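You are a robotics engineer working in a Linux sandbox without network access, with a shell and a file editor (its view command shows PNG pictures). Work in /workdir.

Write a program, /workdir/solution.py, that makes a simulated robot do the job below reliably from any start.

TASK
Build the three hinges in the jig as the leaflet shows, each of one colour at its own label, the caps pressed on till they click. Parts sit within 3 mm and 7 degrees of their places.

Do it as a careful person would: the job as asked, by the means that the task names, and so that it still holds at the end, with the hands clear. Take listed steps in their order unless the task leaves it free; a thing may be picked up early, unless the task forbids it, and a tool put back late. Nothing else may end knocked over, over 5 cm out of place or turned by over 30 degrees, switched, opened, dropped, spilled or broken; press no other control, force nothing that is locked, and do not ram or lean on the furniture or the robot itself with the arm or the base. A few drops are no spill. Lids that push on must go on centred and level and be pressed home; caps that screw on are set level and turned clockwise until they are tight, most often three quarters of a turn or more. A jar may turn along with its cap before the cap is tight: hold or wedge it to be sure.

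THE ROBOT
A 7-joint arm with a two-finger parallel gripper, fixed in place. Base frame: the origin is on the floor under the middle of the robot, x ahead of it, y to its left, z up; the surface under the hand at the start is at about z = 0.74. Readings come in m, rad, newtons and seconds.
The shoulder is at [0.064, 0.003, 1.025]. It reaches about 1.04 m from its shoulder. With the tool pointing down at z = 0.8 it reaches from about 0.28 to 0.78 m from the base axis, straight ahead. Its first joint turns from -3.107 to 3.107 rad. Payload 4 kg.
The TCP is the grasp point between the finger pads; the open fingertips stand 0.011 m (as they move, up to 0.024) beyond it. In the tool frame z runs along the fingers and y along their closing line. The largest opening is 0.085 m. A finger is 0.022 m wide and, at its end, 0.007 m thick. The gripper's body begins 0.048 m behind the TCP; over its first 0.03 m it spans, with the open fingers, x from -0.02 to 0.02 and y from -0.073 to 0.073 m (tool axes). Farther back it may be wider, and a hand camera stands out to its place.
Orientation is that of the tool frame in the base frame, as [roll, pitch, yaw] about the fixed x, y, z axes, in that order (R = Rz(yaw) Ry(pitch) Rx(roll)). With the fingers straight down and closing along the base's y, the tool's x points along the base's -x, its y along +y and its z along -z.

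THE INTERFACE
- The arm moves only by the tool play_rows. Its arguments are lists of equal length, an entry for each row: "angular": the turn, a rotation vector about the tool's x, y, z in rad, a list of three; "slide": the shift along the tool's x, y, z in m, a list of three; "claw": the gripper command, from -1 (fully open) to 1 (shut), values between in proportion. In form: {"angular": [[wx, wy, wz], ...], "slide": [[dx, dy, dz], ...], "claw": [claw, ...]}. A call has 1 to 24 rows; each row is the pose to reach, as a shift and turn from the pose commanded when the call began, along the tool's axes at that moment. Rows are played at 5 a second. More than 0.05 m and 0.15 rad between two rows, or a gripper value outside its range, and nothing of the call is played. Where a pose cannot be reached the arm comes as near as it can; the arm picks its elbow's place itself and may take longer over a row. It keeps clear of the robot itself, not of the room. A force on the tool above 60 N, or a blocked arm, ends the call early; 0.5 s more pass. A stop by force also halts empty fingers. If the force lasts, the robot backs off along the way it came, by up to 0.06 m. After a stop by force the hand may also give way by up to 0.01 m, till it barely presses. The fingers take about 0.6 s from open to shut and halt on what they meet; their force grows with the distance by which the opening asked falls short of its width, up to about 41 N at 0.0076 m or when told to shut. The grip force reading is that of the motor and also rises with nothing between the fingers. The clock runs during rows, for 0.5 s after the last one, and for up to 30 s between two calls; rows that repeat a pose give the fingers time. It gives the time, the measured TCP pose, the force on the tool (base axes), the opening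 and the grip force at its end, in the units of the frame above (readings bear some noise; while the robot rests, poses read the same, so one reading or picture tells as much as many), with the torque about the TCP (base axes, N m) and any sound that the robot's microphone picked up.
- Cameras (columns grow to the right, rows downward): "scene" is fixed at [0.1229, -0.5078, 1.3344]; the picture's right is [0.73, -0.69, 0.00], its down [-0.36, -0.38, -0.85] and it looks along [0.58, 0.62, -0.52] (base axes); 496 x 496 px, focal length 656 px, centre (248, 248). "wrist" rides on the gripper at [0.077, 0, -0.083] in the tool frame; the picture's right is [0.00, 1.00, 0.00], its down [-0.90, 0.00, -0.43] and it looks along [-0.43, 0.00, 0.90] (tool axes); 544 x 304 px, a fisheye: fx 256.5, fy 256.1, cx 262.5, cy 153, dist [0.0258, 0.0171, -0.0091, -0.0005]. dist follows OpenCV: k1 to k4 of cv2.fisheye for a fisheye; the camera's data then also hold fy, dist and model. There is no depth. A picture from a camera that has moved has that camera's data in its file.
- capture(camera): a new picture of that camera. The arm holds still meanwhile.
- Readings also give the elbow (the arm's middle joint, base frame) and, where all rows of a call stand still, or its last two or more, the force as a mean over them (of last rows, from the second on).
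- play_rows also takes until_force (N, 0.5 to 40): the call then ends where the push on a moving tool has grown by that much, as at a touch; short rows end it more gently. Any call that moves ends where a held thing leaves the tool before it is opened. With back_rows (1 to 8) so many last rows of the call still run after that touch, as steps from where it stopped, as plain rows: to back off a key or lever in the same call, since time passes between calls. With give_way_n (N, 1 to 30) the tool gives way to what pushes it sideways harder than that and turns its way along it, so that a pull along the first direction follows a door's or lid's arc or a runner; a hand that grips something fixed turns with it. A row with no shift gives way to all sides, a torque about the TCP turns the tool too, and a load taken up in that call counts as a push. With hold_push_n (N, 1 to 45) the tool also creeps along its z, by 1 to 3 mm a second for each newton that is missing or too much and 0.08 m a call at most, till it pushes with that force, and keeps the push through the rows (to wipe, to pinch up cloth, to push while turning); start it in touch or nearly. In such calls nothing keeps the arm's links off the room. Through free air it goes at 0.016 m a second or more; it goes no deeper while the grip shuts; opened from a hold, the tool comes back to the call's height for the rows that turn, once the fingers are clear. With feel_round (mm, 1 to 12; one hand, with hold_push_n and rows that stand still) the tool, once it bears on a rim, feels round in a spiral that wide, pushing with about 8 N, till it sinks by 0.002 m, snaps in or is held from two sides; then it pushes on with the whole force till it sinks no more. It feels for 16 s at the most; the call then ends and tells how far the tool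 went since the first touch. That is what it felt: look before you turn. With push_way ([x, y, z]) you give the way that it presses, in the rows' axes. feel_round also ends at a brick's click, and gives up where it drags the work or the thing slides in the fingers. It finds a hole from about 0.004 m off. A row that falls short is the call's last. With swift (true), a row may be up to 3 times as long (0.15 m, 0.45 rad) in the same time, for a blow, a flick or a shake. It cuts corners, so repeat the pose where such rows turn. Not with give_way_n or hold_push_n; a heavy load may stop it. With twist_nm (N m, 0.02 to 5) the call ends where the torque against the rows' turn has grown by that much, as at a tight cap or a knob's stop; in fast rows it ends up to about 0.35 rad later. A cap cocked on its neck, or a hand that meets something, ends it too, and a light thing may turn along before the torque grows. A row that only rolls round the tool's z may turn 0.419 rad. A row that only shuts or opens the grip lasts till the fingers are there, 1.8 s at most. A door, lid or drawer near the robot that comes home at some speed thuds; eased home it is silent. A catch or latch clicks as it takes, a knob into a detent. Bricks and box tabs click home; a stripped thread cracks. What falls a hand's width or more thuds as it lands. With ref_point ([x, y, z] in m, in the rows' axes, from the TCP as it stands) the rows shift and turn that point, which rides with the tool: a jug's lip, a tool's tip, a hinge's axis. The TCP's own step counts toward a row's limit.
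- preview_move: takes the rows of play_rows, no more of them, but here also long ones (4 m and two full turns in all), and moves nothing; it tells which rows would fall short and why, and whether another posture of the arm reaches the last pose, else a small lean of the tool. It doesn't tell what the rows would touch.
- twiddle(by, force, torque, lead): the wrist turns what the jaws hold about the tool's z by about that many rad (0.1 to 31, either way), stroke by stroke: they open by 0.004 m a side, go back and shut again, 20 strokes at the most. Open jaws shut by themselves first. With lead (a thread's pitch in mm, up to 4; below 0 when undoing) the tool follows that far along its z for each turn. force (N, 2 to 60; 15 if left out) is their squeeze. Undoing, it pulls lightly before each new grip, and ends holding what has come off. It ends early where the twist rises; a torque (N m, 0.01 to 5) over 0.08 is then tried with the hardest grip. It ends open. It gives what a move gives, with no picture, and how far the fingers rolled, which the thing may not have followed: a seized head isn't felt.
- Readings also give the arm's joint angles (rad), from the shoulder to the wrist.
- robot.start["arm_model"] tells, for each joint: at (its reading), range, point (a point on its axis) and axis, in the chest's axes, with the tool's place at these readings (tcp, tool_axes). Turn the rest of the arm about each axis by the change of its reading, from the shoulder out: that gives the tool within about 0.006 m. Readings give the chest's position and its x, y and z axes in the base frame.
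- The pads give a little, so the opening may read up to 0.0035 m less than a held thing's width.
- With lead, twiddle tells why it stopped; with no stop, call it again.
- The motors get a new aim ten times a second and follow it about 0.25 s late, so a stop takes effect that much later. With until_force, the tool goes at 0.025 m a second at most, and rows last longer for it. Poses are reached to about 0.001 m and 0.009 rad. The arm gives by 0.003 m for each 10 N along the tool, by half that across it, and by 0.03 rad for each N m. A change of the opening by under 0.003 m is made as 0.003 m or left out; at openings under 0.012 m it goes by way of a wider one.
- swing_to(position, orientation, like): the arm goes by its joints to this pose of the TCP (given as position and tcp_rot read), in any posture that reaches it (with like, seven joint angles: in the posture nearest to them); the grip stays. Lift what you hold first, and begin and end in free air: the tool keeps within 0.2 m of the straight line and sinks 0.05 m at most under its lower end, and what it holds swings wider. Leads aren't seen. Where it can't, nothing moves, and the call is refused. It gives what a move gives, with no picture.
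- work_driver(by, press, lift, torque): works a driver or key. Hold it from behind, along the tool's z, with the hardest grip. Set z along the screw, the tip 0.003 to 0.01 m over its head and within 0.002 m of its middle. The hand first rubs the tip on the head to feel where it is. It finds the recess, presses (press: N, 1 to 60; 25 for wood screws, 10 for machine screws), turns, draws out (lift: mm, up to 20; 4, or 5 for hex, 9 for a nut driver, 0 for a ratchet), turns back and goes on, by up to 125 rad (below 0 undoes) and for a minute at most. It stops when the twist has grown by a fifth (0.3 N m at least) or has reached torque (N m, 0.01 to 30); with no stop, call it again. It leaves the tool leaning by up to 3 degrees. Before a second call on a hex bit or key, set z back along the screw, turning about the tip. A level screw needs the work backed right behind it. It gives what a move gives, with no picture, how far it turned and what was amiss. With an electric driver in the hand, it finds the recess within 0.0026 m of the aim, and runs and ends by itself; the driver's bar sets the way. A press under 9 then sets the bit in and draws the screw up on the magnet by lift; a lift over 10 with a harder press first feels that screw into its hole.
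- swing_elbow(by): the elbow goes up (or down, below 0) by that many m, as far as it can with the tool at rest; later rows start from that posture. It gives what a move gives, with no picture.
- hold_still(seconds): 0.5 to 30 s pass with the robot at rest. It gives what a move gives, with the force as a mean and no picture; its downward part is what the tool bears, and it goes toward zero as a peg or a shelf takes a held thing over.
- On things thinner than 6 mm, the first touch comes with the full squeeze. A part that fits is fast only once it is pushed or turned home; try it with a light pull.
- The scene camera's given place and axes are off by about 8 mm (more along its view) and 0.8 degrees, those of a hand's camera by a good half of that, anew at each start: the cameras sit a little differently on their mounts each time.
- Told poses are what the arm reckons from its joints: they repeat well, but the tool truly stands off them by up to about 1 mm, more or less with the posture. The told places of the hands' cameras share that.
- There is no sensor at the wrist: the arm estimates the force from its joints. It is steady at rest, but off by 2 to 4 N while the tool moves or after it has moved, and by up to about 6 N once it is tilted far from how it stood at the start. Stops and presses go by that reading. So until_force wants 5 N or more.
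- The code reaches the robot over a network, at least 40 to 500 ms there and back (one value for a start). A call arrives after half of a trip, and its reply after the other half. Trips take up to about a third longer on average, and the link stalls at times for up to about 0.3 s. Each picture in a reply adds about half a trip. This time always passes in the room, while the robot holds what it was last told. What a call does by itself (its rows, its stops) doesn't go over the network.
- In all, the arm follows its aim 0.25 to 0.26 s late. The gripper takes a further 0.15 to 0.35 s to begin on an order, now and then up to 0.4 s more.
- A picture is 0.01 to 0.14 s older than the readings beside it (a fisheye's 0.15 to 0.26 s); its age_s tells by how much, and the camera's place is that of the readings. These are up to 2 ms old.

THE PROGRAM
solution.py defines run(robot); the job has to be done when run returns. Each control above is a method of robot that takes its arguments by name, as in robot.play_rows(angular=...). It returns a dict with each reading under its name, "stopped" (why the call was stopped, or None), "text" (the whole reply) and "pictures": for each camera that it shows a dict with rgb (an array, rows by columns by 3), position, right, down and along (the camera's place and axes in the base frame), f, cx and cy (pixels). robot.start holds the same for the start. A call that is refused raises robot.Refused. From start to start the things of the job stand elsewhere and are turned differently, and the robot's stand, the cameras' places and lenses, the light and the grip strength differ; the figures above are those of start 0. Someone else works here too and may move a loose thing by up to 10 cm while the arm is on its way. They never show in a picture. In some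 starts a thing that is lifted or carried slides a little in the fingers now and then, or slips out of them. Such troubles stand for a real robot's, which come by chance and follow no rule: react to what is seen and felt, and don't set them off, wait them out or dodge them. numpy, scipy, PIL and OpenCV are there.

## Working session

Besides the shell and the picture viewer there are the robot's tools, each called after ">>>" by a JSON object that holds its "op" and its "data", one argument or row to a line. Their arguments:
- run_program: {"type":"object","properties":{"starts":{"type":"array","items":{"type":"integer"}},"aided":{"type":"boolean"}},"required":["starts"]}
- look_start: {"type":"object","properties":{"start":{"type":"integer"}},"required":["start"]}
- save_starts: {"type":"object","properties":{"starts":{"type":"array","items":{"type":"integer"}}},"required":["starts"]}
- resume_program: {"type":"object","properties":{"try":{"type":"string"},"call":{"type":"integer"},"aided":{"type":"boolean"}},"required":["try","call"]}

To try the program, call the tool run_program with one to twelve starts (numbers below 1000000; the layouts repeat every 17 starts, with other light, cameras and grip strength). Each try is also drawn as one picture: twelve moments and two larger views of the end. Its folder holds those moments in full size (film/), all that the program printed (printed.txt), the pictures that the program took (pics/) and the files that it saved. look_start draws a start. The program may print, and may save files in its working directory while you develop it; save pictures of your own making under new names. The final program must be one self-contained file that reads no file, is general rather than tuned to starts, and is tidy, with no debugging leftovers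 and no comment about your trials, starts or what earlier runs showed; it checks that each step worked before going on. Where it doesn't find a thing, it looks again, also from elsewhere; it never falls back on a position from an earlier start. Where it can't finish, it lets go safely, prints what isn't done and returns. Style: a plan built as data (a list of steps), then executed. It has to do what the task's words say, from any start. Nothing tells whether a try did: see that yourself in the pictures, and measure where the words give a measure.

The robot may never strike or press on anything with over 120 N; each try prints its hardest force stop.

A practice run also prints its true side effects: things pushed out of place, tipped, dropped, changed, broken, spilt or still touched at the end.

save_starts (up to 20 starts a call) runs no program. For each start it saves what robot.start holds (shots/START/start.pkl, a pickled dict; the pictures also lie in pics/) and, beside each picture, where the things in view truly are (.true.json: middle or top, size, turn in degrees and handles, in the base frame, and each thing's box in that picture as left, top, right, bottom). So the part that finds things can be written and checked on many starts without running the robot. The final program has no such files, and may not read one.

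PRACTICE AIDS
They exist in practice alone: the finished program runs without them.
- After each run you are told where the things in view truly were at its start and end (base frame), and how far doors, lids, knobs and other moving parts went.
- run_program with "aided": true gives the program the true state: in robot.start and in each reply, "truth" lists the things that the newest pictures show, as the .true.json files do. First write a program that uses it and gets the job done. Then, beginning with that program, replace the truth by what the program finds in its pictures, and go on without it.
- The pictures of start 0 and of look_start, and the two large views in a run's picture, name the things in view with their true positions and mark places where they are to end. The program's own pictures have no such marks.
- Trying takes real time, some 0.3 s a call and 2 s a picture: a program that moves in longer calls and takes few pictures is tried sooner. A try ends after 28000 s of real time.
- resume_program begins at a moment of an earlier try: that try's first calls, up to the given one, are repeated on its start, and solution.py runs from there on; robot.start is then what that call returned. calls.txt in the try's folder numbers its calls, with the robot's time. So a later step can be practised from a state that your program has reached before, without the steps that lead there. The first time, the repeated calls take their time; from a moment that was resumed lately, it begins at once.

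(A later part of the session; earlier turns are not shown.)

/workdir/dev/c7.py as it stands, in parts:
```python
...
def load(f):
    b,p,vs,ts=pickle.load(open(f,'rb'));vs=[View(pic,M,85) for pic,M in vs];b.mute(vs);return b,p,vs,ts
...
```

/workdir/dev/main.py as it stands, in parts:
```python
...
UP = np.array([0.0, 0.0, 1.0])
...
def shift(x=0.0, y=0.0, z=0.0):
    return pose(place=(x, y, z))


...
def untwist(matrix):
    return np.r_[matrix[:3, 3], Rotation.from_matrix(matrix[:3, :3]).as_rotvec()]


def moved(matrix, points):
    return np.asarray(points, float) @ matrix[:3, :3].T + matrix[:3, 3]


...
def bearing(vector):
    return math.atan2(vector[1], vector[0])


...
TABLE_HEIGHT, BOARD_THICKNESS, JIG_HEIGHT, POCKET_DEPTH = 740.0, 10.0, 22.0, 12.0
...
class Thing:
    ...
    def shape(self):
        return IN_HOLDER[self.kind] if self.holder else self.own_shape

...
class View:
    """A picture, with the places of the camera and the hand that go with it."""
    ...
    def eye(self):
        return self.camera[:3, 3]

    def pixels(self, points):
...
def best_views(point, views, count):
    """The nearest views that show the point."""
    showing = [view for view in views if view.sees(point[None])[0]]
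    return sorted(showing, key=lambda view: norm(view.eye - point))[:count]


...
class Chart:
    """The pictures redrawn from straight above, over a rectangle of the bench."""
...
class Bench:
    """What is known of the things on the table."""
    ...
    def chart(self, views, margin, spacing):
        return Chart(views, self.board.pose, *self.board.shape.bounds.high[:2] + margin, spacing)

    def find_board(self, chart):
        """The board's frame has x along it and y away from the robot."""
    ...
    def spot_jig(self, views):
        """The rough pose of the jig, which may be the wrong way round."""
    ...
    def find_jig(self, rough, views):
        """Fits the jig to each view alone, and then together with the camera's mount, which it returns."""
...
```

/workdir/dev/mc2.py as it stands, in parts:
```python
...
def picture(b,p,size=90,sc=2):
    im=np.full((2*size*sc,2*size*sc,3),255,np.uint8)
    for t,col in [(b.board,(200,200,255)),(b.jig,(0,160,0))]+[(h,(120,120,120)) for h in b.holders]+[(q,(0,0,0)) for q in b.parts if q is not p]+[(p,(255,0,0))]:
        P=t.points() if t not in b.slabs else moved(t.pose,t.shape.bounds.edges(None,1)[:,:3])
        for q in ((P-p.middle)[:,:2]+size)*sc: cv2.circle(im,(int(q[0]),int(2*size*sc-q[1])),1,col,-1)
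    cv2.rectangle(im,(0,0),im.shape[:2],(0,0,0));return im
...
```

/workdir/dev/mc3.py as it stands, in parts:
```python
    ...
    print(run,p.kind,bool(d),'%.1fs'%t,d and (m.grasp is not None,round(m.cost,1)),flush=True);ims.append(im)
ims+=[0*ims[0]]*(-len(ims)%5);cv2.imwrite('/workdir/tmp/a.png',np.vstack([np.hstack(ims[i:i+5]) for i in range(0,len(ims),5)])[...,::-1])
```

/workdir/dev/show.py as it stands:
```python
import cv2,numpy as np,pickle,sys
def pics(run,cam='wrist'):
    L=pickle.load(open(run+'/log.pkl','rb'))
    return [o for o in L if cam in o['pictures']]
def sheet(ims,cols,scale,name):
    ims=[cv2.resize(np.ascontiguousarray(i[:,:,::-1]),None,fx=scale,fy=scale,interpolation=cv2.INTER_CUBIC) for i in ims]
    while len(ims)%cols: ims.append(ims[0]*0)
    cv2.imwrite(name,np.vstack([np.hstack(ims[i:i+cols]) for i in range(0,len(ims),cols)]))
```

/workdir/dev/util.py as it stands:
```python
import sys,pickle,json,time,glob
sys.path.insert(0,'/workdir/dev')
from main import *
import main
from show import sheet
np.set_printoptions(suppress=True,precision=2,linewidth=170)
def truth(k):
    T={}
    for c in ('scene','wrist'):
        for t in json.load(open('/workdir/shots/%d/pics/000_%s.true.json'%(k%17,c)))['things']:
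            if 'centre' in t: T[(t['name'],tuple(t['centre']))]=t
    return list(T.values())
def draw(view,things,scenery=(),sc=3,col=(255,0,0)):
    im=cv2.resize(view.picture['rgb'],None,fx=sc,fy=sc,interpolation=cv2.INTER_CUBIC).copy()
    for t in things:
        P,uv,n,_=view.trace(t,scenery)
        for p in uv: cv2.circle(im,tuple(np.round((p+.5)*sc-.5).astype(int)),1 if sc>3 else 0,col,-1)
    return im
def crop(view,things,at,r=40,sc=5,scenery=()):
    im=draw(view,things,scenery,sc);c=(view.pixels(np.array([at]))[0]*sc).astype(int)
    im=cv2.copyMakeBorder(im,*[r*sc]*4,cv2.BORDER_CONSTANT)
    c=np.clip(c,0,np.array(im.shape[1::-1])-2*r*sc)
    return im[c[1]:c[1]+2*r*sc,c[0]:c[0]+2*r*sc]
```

View /workdir/runs/026_start1008/film.png

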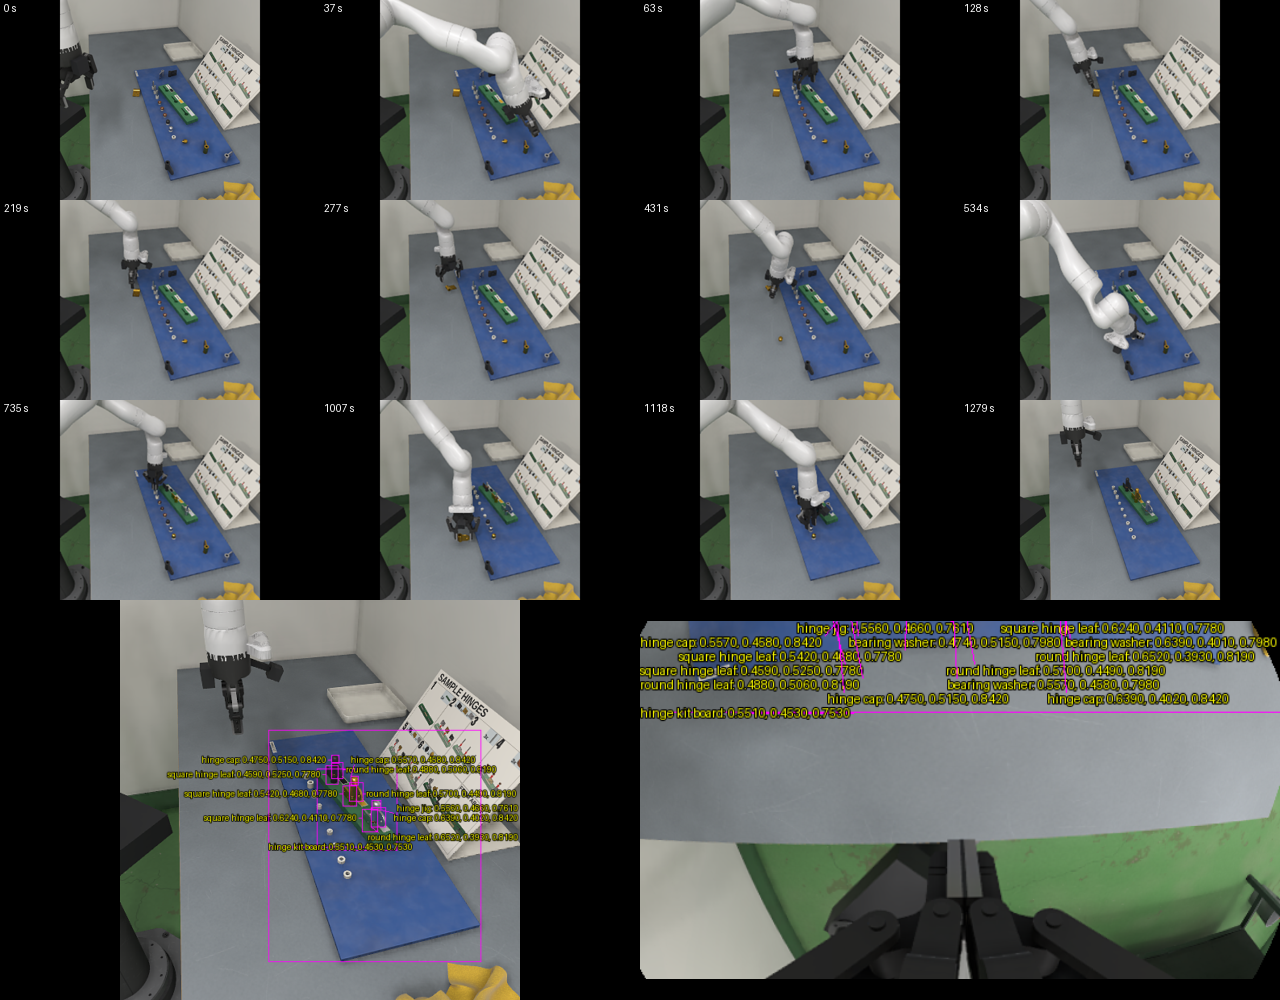

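>>> {"op": "run_program", "data": {
  "starts": [1020,1024,1026,1030,1032,1034,1035]
}}

```text
start 1020: the program ran to its end; ended at 831 s after 506 calls; force stops 0; side effects: none; picture: runs/027_start1020/film.png
truly, at the start (base frame, m): hinge jig middle [0.69, 0.13, 0.761], turned -90.0 degrees; square hinge leaf middle [0.654, 0.352, 0.768], turned 174.0 degrees; hinge pin middle [0.59, 0.29, 0.776], turned -90.0 degrees; bearing washer middle [0.59, 0.158, 0.761], turned -90.0 degrees; round hinge leaf middle [0.717, -0.12, 0.768], turned -180.0 degrees; square hinge leaf middle [0.548, 0.316, 0.768], turned 83.0 degrees; hinge pin middle [0.59, 0.248, 0.776], turned -90.0 degrees; bearing washer middle [0.59, 0.11, 0.761], turned -90.0 degrees; round hinge leaf middle [0.645, -0.226, 0.768], turned 80.0 degrees; square hinge leaf middle [0.737, 0.392, 0.768], turned -162.0 degrees; hinge pin middle [0.59, 0.206, 0.776], turned -90.0 degrees; bearing washer middle [0.59, 0.062, 0.761], turned -90.0 degrees; round hinge leaf middle [0.573, -0.229, 0.768], turned -84.0 degrees; hinge cap middle [0.59, -0.029, 0.762], turned -90.0 degrees; hinge cap middle [0.591, -0.095, 0.759], turned 4.0 degrees; hinge cap middle [0.59, 0.014, 0.762], turned -90.0 degrees
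truly, at the end (base frame, m): hinge jig middle [0.69, 0.13, 0.761], turned -90.0 degrees; square hinge leaf middle [0.696, 0.217, 0.778], turned -90.0 degrees; bearing washer middle [0.697, 0.135, 0.798], turned -93.0 degrees; round hinge leaf middle [0.696, 0.25, 0.819], turned 91.0 degrees; square hinge leaf middle [0.696, 0.117, 0.778], turned -90.0 degrees; bearing washer middle [0.697, 0.235, 0.798], turned -91.0 degrees; round hinge leaf middle [0.696, 0.151, 0.819], turned 90.0 degrees; square hinge leaf middle [0.696, 0.017, 0.778], turned -91.0 degrees; bearing washer middle [0.696, 0.035, 0.798], turned -144.0 degrees; round hinge leaf middle [0.696, 0.051, 0.819], turned 90.0 degrees; hinge cap middle [0.697, 0.235, 0.842], turned -9.0 degrees; hinge cap middle [0.696, 0.135, 0.842], turned -66.0 degrees; hinge cap middle [0.696, 0.036, 0.842], turned -90.0 degrees; hinge kit board middle [0.66, 0.13, 0.753], turned -90.0 degrees
put the washer on hinge 3: the washer slipped out of the hand
The three hinges are built.

start 1024: the program ran to its end; ended at 1701 s after 878 calls; force stops 0; side effects: none; picture: runs/027_start1024/film.png
truly, at the start (base frame, m): hinge jig middle [0.369, -0.621, 0.761], turned -120.0 degrees; square hinge leaf middle [0.541, -0.356, 0.768], turned 164.0 degrees; hinge pin middle [0.445, -0.389, 0.776], turned -135.0 degrees; bearing washer middle [0.352, -0.482, 0.761], turned -135.0 degrees; round hinge leaf middle [0.305, -0.859, 0.746], turned -128.0 degrees; square hinge leaf middle [0.475, -0.31, 0.768], turned -3.0 degrees; hinge pin middle [0.416, -0.419, 0.776], turned -135.0 degrees; bearing washer middle [0.318, -0.516, 0.761], turned -135.0 degrees; round hinge leaf middle [0.14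, -0.784, 0.768], turned -136.0 degrees; square hinge leaf middle [0.634, -0.377, 0.768], turned 133.0 degrees; hinge pin middle [0.386, -0.448, 0.776], turned -135.0 degrees; bearing washer middle [0.284, -0.55, 0.761], turned -135.0 degrees; round hinge leaf middle [0.098, -0.662, 0.768], turned 71.0 degrees; hinge cap middle [0.22, -0.614, 0.762], turned -135.0 degrees; hinge cap middle [0.179, -0.697, 0.759], turned -130.0 degrees; hinge cap middle [0.25, -0.584, 0.762], turned -135.0 degrees
truly, at the end (base frame, m): hinge jig middle [0.369, -0.621, 0.761], turned -120.0 degrees; square hinge leaf middle [0.418, -0.549, 0.778], turned -120.0 degrees; bearing washer middle [0.377, -0.62, 0.798], turned -133.0 degrees; round hinge leaf middle [0.435, -0.52, 0.819], turned 60.0 degrees; square hinge leaf middle [0.368, -0.635, 0.778], turned -120.0 degrees; bearing washer middle [0.327, -0.707, 0.798], turned 167.0 degrees; round hinge leaf middle [0.385, -0.606, 0.819], turned 63.0 degrees; square hinge leaf middle [0.317, -0.722, 0.778], turned -121.0 degrees; bearing washer middle [0.428, -0.533, 0.798], turned -105.0 degrees; round hinge leaf middle [0.335, -0.694, 0.819], turned 59.0 degrees; hinge cap middle [0.427, -0.533, 0.842], turned -83.0 degrees; hinge cap middle [0.378, -0.619, 0.842], turned -138.0 degrees; hinge cap middle [0.327, -0.707, 0.842], turned 180.0 degrees; hinge kit board middle [0.382, -0.552, 0.753], turned -135.0 degrees
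left for later: the round leaf slipped out of the hand
put the round leaf on hinge 2: the round leaf slipped out of the hand
put the round leaf on hinge 2: the round leaf slipped out of the hand
The three hinges are built.

start 1026: the program ran to its end; ended at 1783 s after 896 calls; force stops 0; side effects: none; picture: runs/027_start1026/film.png
truly, at the start (base frame, m): hinge jig middle [0.64, 0.03, 0.761], turned -90.0 degrees; square hinge leaf middle [0.601, 0.311, 0.768], turned 157.0 degrees; hinge pin middle [0.54, 0.19, 0.776], turned -90.0 degrees; bearing washer middle [0.54, 0.058, 0.761], turned -90.0 degrees; round hinge leaf middle [0.783, -0.241, 0.746], turned 93.0 degrees; square hinge leaf middle [0.514, 0.313, 0.768], turned -6.0 degrees; hinge pin middle [0.54, 0.148, 0.776], turned -90.0 degrees; bearing washer middle [0.54, 0.01, 0.761], turned -90.0 degrees; round hinge leaf middle [0.66, -0.3, 0.768], turned -139.0 degrees; square hinge leaf middle [0.708, 0.254, 0.768], turned 35.0 degrees; hinge pin middle [0.54, 0.106, 0.776], turned -90.0 degrees; bearing washer middle [0.54, -0.038, 0.761], turned -90.0 degrees; round hinge leaf middle [0.519, -0.319, 0.768], turned -106.0 degrees; hinge cap middle [0.54, -0.129, 0.762], turned -90.0 degrees; hinge cap middle [0.54, -0.172, 0.762], turned -90.0 degrees; hinge cap middle [0.54, -0.086, 0.762], turned -90.0 degrees
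truly, at the end (base frame, m): hinge jig middle [0.64, 0.03, 0.761], turned -90.0 degrees; square hinge leaf middle [0.646, 0.117, 0.778], turned -90.0 degrees; round hinge leaf middle [0.647, 0.15, 0.819], turned 90.0 degrees; square hinge leaf middle [0.646, 0.017, 0.778], turned -90.0 degrees; bearing washer middle [0.646, 0.135, 0.798], turned -69.0 degrees; round hinge leaf middle [0.647, 0.05, 0.819], turned 90.0 degrees; square hinge leaf middle [0.646, -0.083, 0.778], turned -90.0 degrees; round hinge leaf middle [0.647, -0.049, 0.819], turned 89.0 degrees; hinge cap middle [0.647, 0.135, 0.842], turned -14.0 degrees; hinge cap middle [0.647, 0.035, 0.842], turned -73.0 degrees; hinge cap middle [0.647, -0.064, 0.842], turned -74.0 degrees; hinge kit board middle [0.61, 0.03, 0.753], turned -90.0 degrees; hinge leaflet middle [0.874, 0.016, 0.873], turned -89.0 degrees
survey the bench: the jig does not show clearly
put the square leaf on hinge 1: the square leaf slipped out of the hand
put the square leaf on hinge 1: the square leaf slipped out of the hand
put the round leaf on hinge 1: the round leaf slipped out of the hand
put the round leaf on hinge 3: the round leaf slipped out of the hand
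The three hinges are built.

start 1030: the program ran to its end; ended at 730 s after 443 calls; force stops 0; side effects: none; picture: runs/027_start1030/film.png
truly, at the start (base frame, m): hinge jig middle [0.634, -0.05, 0.761], turned -79.0 degrees; square hinge leaf middle [0.618, 0.208, 0.768], turned -118.0 degrees; hinge pin middle [0.54, 0.14, 0.776], turned -90.0 degrees; bearing washer middle [0.54, 0.008, 0.761], turned -90.0 degrees; round hinge leaf middle [0.725, -0.348, 0.768], turned 108.0 degrees; square hinge leaf middle [0.488, 0.221, 0.768], turned -92.0 degrees; hinge pin middle [0.54, 0.098, 0.776], turned -90.0 degrees; bearing washer middle [0.54, -0.04, 0.761], turned -90.0 degrees; round hinge leaf middle [0.63, -0.312, 0.768], turned -149.0 degrees; square hinge leaf middle [0.72, 0.219, 0.768], turned -103.0 degrees; hinge pin middle [0.54, 0.056, 0.776], turned -90.0 degrees; bearing washer middle [0.54, -0.088, 0.761], turned -90.0 degrees; round hinge leaf middle [0.532, -0.375, 0.768], turned 85.0 degrees; hinge cap middle [0.54, -0.179, 0.762], turned -90.0 degrees; hinge cap middle [0.54, -0.222, 0.762], turned -90.0 degrees; hinge cap middle [0.54, -0.136, 0.762], turned -90.0 degrees
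truly, at the end (base frame, m): hinge jig middle [0.634, -0.05, 0.761], turned -79.0 degrees; square hinge leaf middle [0.623, 0.037, 0.778], turned -80.0 degrees; bearing washer middle [0.659, -0.142, 0.798], turned -109.0 degrees; round hinge leaf middle [0.618, 0.07, 0.819], turned 100.0 degrees; square hinge leaf middle [0.643, -0.062, 0.778], turned -79.0 degrees; round hinge leaf middle [0.637, -0.029, 0.819], turned 101.0 degrees; square hinge leaf middle [0.662, -0.16, 0.778], turned -79.0 degrees; round hinge leaf middle [0.656, -0.127, 0.819], turned 100.0 degrees; hinge cap middle [0.62, 0.055, 0.842], turned -19.0 degrees; hinge cap middle [0.64, -0.044, 0.842], turned -65.0 degrees; hinge cap middle [0.659, -0.142, 0.842], turned -93.0 degrees; hinge kit board middle [0.61, -0.02, 0.753], turned -90.0 degrees; hinge leaflet middle [0.875, 0.004, 0.873], turned -88.0 degrees
The three hinges are built.

start 1032: the program ran to its end; ended at 743 s after 449 calls; force stops 0; side effects: none; picture: runs/027_start1032/film.png
truly, at the start (base frame, m): hinge jig middle [0.767, -0.017, 0.761], turned 110.0 degrees; square hinge leaf middle [0.712, 0.267, 0.768], turned -84.0 degrees; hinge pin middle [0.64, 0.19, 0.776], turned -90.0 degrees; bearing washer middle [0.64, 0.058, 0.761], turned -90.0 degrees; round hinge leaf middle [0.799, -0.237, 0.768], turned -168.0 degrees; square hinge leaf middle [0.623, 0.235, 0.768], turned -12.0 degrees; hinge pin middle [0.64, 0.148, 0.776], turned -90.0 degrees; bearing washer middle [0.64, 0.01, 0.761], turned -90.0 degrees; round hinge leaf middle [0.718, -0.305, 0.768], turned -65.0 degrees; square hinge leaf middle [0.829, 0.269, 0.768], turned 15.0 degrees; hinge pin middle [0.64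, 0.106, 0.776], turned -90.0 degrees; bearing washer middle [0.64, -0.038, 0.761], turned -90.0 degrees; round hinge leaf middle [0.572, -0.315, 0.768], turned -79.0 degrees; hinge cap middle [0.64, -0.129, 0.762], turned -90.0 degrees; hinge cap middle [0.64, -0.172, 0.762], turned -90.0 degrees; hinge cap middle [0.64, -0.086, 0.762], turned -90.0 degrees
truly, at the end (base frame, m): hinge jig middle [0.767, -0.017, 0.761], turned 110.0 degrees; square hinge leaf middle [0.791, -0.101, 0.778], turned 110.0 degrees; bearing washer middle [0.73, 0.07, 0.798], turned -85.0 degrees; round hinge leaf middle [0.802, -0.133, 0.819], turned -71.0 degrees; square hinge leaf middle [0.757, -0.007, 0.778], turned 110.0 degrees; bearing washer middle [0.797, -0.118, 0.798], turned -101.0 degrees; round hinge leaf middle [0.768, -0.039, 0.819], turned -71.0 degrees; square hinge leaf middle [0.724, 0.087, 0.778], turned 110.0 degrees; bearing washer middle [0.764, -0.024, 0.798], turned -56.0 degrees; round hinge leaf middle [0.735, 0.055, 0.819], turned -70.0 degrees; hinge cap middle [0.797, -0.118, 0.842], turned -39.0 degrees; hinge cap middle [0.763, -0.024, 0.842], turned -69.0 degrees; hinge cap middle [0.73, 0.07, 0.842], turned -69.0 degrees; hinge kit board middle [0.71, 0.03, 0.753], turned -90.0 degrees
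The three hinges are built.

start 1034: the program ran to its end; ended at 1510 s after 823 calls; force stops 0; side effects: none; picture: runs/027_start1034/film.png
truly, at the start (base frame, m): hinge jig middle [0.69, -0.02, 0.761], turned -90.0 degrees; square hinge leaf middle [0.694, 0.28, 0.768], turned 171.0 degrees; hinge pin middle [0.59, 0.14, 0.776], turned -90.0 degrees; bearing washer middle [0.59, 0.008, 0.761], turned -90.0 degrees; round hinge leaf middle [0.737, -0.289, 0.768], turned 28.0 degrees; square hinge leaf middle [0.522, 0.26, 0.768], turned -148.0 degrees; hinge pin middle [0.59, 0.098, 0.776], turned -90.0 degrees; bearing washer middle [0.59, -0.04, 0.761], turned -90.0 degrees; round hinge leaf middle [0.658, -0.28, 0.768], turned 97.0 degrees; square hinge leaf middle [0.744, 0.212, 0.768], turned 138.0 degrees; hinge pin middle [0.59, 0.056, 0.776], turned -90.0 degrees; bearing washer middle [0.59, -0.088, 0.761], turned -90.0 degrees; round hinge leaf middle [0.538, -0.331, 0.768], turned -165.0 degrees; hinge cap middle [0.59, -0.179, 0.762], turned -90.0 degrees; hinge cap middle [0.611, -0.262, 0.759], turned 35.0 degrees; hinge cap middle [0.59, -0.136, 0.762], turned -90.0 degrees
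truly, at the end (base frame, m): hinge jig middle [0.69, -0.02, 0.761], turned -90.0 degrees; square hinge leaf middle [0.696, 0.067, 0.778], turned -90.0 degrees; bearing washer middle [0.696, -0.115, 0.798], turned -99.0 degrees; round hinge leaf middle [0.696, 0.101, 0.819], turned 90.0 degrees; square hinge leaf middle [0.696, -0.033, 0.778], turned -91.0 degrees; bearing washer middle [0.696, -0.015, 0.798], turned -91.0 degrees; round hinge leaf middle [0.697, 0.001, 0.819], turned 89.0 degrees; square hinge leaf middle [0.696, -0.133, 0.778], turned -90.0 degrees; bearing washer middle [0.696, 0.085, 0.798], turned -18.0 degrees; round hinge leaf middle [0.696, -0.1, 0.819], turned 90.0 degrees; hinge cap middle [0.696, 0.085, 0.842], turned -15.0 degrees; hinge cap middle [0.697, -0.014, 0.842], turned -37.0 degrees; hinge cap middle [0.696, -0.115, 0.842], turned -89.0 degrees; hinge kit board middle [0.66, -0.02, 0.753], turned -90.0 degrees
put the square leaf on hinge 1: the square leaf slipped out of the hand
put the square leaf on hinge 2: the square leaf slipped out of the hand
The three hinges are built.

start 1035: the program ran to its end; ended at 897 s after 507 calls; force stops 0; side effects: none; picture: runs/027_start1035/film.png
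truly, at the start (base frame, m): hinge jig middle [0.64, 0.08, 0.761], turned -90.0 degrees; square hinge leaf middle [0.604, 0.372, 0.768], turned -31.0 degrees; hinge pin middle [0.54, 0.24, 0.776], turned -90.0 degrees; bearing washer middle [0.54, 0.108, 0.761], turned -90.0 degrees; round hinge leaf middle [0.687, -0.232, 0.768], turned -171.0 degrees; square hinge leaf middle [0.438, 0.291, 0.746], turned 89.0 degrees; hinge pin middle [0.54, 0.198, 0.776], turned -90.0 degrees; bearing washer middle [0.54, 0.06, 0.761], turned -90.0 degrees; round hinge leaf middle [0.584, -0.162, 0.768], turned 115.0 degrees; square hinge leaf middle [0.724, 0.307, 0.768], turned -118.0 degrees; hinge pin middle [0.54, 0.156, 0.776], turned -90.0 degrees; bearing washer middle [0.54, 0.012, 0.761], turned -90.0 degrees; round hinge leaf middle [0.479, -0.247, 0.768], turned 152.0 degrees; hinge cap middle [0.54, -0.079, 0.762], turned -90.0 degrees; hinge cap middle [0.54, -0.122, 0.762], turned -90.0 degrees; hinge cap middle [0.54, -0.036, 0.762], turned -90.0 degrees
truly, at the end (base frame, m): hinge jig middle [0.64, 0.08, 0.761], turned -90.0 degrees; square hinge leaf middle [0.646, 0.167, 0.778], turned -90.0 degrees; bearing washer middle [0.646, -0.015, 0.798], turned -107.0 degrees; round hinge leaf middle [0.647, 0.201, 0.819], turned 89.0 degrees; square hinge leaf middle [0.646, 0.067, 0.778], turned -90.0 degrees; bearing washer middle [0.646, 0.185, 0.798], turned -75.0 degrees; round hinge leaf middle [0.647, 0.101, 0.819], turned 89.0 degrees; square hinge leaf middle [0.646, -0.033, 0.778], turned -90.0 degrees; round hinge leaf middle [0.647, 0.001, 0.819], turned 89.0 degrees; hinge cap middle [0.647, 0.185, 0.842], turned -14.0 degrees; hinge cap middle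 [0.647, 0.085, 0.842], turned -60.0 degrees; hinge cap middle [0.646, -0.015, 0.842], turned -90.0 degrees; hinge kit board middle [0.61, 0.08, 0.753], turned -90.0 degrees; hinge leaflet middle [0.868, 0.082, 0.873], turned -92.0 degrees
The three hinges are built.
```

```bash
cd /workdir && ls runs/027_start1026 runs/027_start1026/film; ls runs/027_start1026/pics | head -70 | tr '\n' ' '; cat runs/027_start1026/pics/$(ls runs/027_start1026/pics | grep wrist.json | sed -n 3p); echo; ls runs/027_start1026/pics | tail -8
```

```text
runs/027_start1026:
calls.txt
film
film.png
pics
printed.txt
solution.py

runs/027_start1026/film:
00_0s.png
01_41s.png
02_93s.png
03_126s.png
04_261s.png
05_368s.png
06_602s.png
07_858s.png
08_1057s.png
09_1238s.png
10_1523s.png
11_1783s.png
000_scene.json 000_scene.png 000_wrist.json 000_wrist.png 007_wrist.json 007_wrist.png 010_wrist.json 010_wrist.png 014_wrist.json 014_wrist.png 017_wrist.json 017_wrist.png 021_wrist.json 021_wrist.png 024_wrist.json 024_wrist.png 028_wrist.json 028_wrist.png 031_wrist.json 031_wrist.png 035_wrist.json 035_wrist.png 038_wrist.json 038_wrist.png 042_wrist.json 042_wrist.png 045_wrist.json 045_wrist.png 049_wrist.json 049_wrist.png 054_wrist.json 054_wrist.png 058_wrist.json 058_wrist.png 061_wrist.json 061_wrist.png 066_wrist.json 066_wrist.png 071_wrist.json 071_wrist.png 076_wrist.json 076_wrist.png 080_scene.json 080_scene.png 087_wrist.json 087_wrist.png 090_wrist.json 090_wrist.png 094_wrist.json 094_wrist.png 099_wrist.json 099_wrist.png 102_wrist.json 102_wrist.png 106_wrist.json 106_wrist.png 109_wrist.json 109_wrist.png 113_wrist.json 113_wrist.png 116_wrist.json 116_wrist.png 119_wrist.json 119_wrist.png 123_wrist.json 123_wrist.png 126_wrist.json 126_wrist.png 131_wrist.json 131_wrist.png {"position":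 [0.4378, 0.2281, 1.0299], "right": [0.0223, -0.9998, 0.0001], "down": [-0.9997, -0.0223, 0.0071], "along": [-0.0071, -0.0002, -1.0], "f": 256.5, "cx": 262.5, "cy": 153.0, "fy": 256.1, "dist": [0.0258, 0.0171, -0.0091, -0.0005], "model": "fisheye", "age_s": 0.201}
895_wrist.json
895_wrist.png
905_wrist.json
905_wrist.png
929_wrist.json
929_wrist.png
938_wrist.json
938_wrist.png
```

```bash
cd /workdir && dev/py - <<'E'
from util import *
import os,re
from PIL import Image
def pic(f):
    d=json.load(open(f[:-4]+'.json'));d['rgb']=np.array(Image.open(f).convert('RGB'));return d
runs=sorted(glob.glob('/workdir/runs/02[67]_start10*'))
JIG={1004:(740,-70,-90),1008:(556,465,145),1010:(690,30,-90),1016:(690,-70,-90),1019:(668,6,-70),1020:(690,130,-90),1024:(369,-621,-120),1026:(640,30,-90),1030:(634,-50,-79),1032:(767,-17,110),1034:(690,-20,-90),1035:(640,80,-90)}
tiles=[]
for r in runs:
    s=int(r[-4:]);x,y,a=JIG[s];c=np.array([x,y,800.])
    sc=pic(r+'/pics/000_scene.png');v=View(sc)
    im=np.array(Image.open(sorted(glob.glob(r+'/film/*.png'))[-1]).convert('RGB'))
    k=im.shape[0]/496;u=(v.pixels(c[None])[0]*k).astype(int);h=int(75*k)
    t=cv2.resize(cv2.copyMakeBorder(im,h,h,h,h,0)[u[1]:u[1]+2*h,u[0]:u[0]+2*h],(304,304),interpolation=cv2.INTER_CUBIC)
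    w=np.array(Image.open(sorted(glob.glob(r+'/pics/*_wrist.png'))[-1]).convert('RGB'))[:,20:-20]
    t=np.hstack([t,w]).copy();cv2.putText(t,str(s),(4,20),0,.7,(255,255,0),2);tiles.append(t)
cv2.imwrite('/workdir/tmp/a.png',np.vstack([np.hstack(tiles[i:i+2]) for i in range(0,12,2)])[...,::-1])
# survey of 1026
r='/workdir/runs/027_start1026'
W=sorted(glob.glob(r+'/pics/*_wrist.png'))[1:20]
b=Bench();b.find_board(Chart([View(pic(r+'/pics/000_scene.png'))],shift(400),700,1100,4))
views=[View(pic(f),np.eye(4),85,6) for f in W[:-5]];close=[View(pic(f),np.eye(4),85,6) for f in W[-5:]]
b.find_board(b.chart(views,140,2));rough=b.spot_jig(views);print(rough[:3,3],math.degrees(bearing(rough[:3,0])))
target=(moved(rough,JIG_HEIGHT*UP)+moved(b.board.pose,(0,-70,10)))/2
ev=main.evidence
def spy(t,v,s):
    e=ev(t,v,s);print('%.2f'%e.share,end=' ');return e
main.evidence=spy
try: print(untwist(b.find_jig(rough,best_views(target,views,2)+close)))
except Trouble as e: print(e)
E
```

```text
[638.4   26.98 750.  ] 90.06466127932072
0.44 0.27 0.51 0.47 0.48 0.47 0.51 0.82 0.36 0.91 0.80 0.92 0.80 0.79 the jig does not show clearly
```

View /workdir/tmp/a.png

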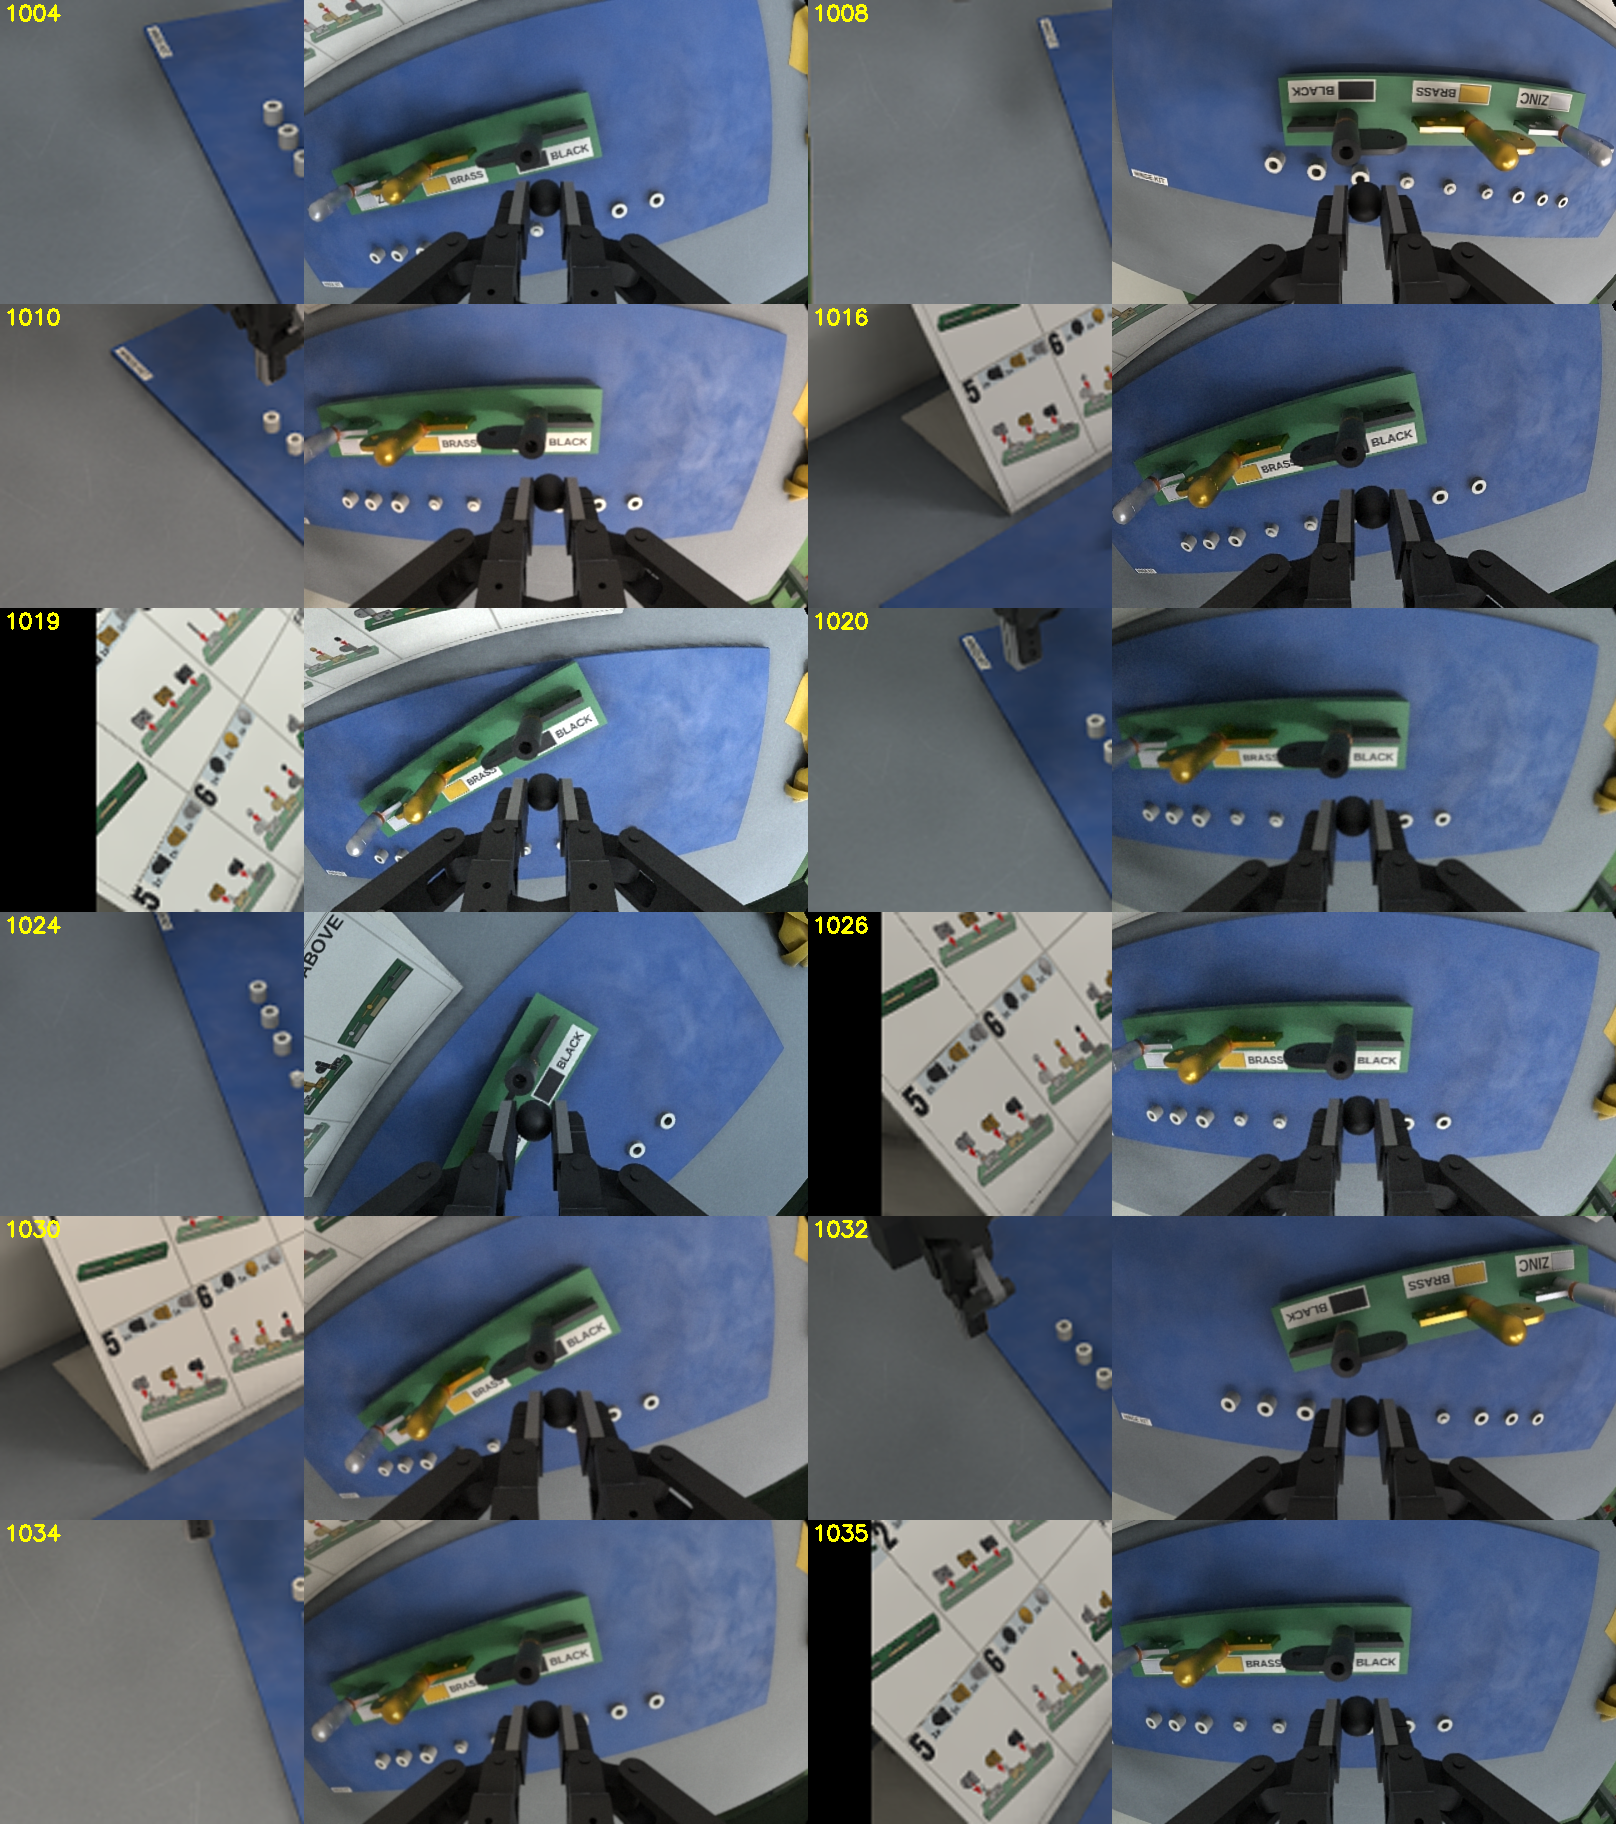

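```bash
cd /workdir && dev/py - <<'E'
from util import *
from PIL import Image
def pic(f):
    d=json.load(open(f[:-4]+'.json'));d['rgb']=np.array(Image.open(f).convert('RGB'));d['name']=f[-13:];return d
r='/workdir/runs/027_start1026'
W=sorted(glob.glob(r+'/pics/*_wrist.png'))[1:20]
b=Bench();b.find_board(Chart([View(pic(r+'/pics/000_scene.png'))],shift(400),700,1100,4))
views=[View(pic(f),np.eye(4),85,6) for f in W[:-5]];close=[View(pic(f),np.eye(4),85,6) for f in W[-5:]]
b.find_board(b.chart(views,140,2));rough=b.spot_jig(views)
target=(moved(rough,JIG_HEIGHT*UP)+moved(b.board.pose,(0,-70,10)))/2
ev=main.evidence;S=[]
def spy(t,v,s):
    e=ev(t,v,s);S.append((e.share,t,v[0]));return e
main.evidence=spy
try: b.find_jig(rough,best_views(target,views,2)+close)
except Trouble as e: print(e)
print([(round(s,2),v.picture['name'],v.picture['age_s']) for s,t,v in S[7:]])
ims=[draw(v,[t],[],2)[:, :] for s,t,v in S[7:9]]
r='/workdir/runs/027_start1024'
f=np.array(Image.open(sorted(glob.glob(r+'/film/*.png'))[-1]).convert('RGB'));print(f.shape)
f=cv2.resize(f,(1088,int(f.shape[0]*1088/f.shape[1])))
w=[np.array(Image.open(x).convert('RGB')) for x in sorted(glob.glob(r+'/pics/*_wrist.png'))[-5:]]
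cv2.imwrite('/workdir/tmp/a.png',np.vstack(ims+[np.hstack([w[0],w[2]])])[...,::-1])
E
grep -n "" runs/027_start1026/calls.txt | sed -n 1,50p | cut -c1-110
```

```text
the jig does not show clearly
[(np.float64(0.82), '045_wrist.png', 0.229), (np.float64(0.36), '014_wrist.png', 0.215), (np.float64(0.91), '058_wrist.png', 0.226), (np.float64(0.8), '061_wrist.png', 0.2), (np.float64(0.92), '066_wrist.png', 0.202), (np.float64(0.8), '071_wrist.png', 0.211), (np.float64(0.79), '076_wrist.png', 0.222)]
(400, 640, 3)
1:1 8.1 s swing_to
2:2 9.8 s play_rows
3:3 14.2 s play_rows
4:4 15.3 s play_rows
5:5 15.4 s capture
6:6 17.6 s play_rows
7:7 18.7 s play_rows
8:8 18.8 s capture
9:9 20.9 s play_rows
10:10 22.0 s play_rows
11:11 22.1 s capture
12:12 24.3 s play_rows
13:13 25.4 s play_rows
14:14 25.5 s capture
15:15 27.6 s play_rows
16:16 28.7 s play_rows
17:17 28.9 s capture
18:18 31.0 s play_rows
19:19 32.1 s play_rows
20:20 32.2 s capture
21:21 34.5 s play_rows
22:22 35.5 s play_rows
23:23 35.6 s capture
24:24 38.0 s play_rows
25:25 39.0 s play_rows
26:26 39.2 s capture
27:27 41.1 s play_rows
28:28 42.2 s play_rows
29:29 42.3 s capture
30:30 44.5 s play_rows
31:31 45.5 s play_rows
32:32 45.6 s capture
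33:33 47.8 s play_rows
34:34 48.9 s play_rows
35:35 49.0 s capture
36:36 51.2 s play_rows
37:37 52.3 s play_rows
38:38 52.4 s capture
39:39 54.6 s play_rows
40:40 55.6 s play_rows
41:41 55.8 s capture
42:42 57.9 s play_rows
43:43 59.2 s swing_elbow
44:44 60.3 s play_rows
45:45 60.4 s capture
46:46 64.6 s play_rows
47:47 65.7 s play_rows
48:48 65.8 s capture
49:49 68.9 s play_rows
50:50 69.9 s play_rows
```

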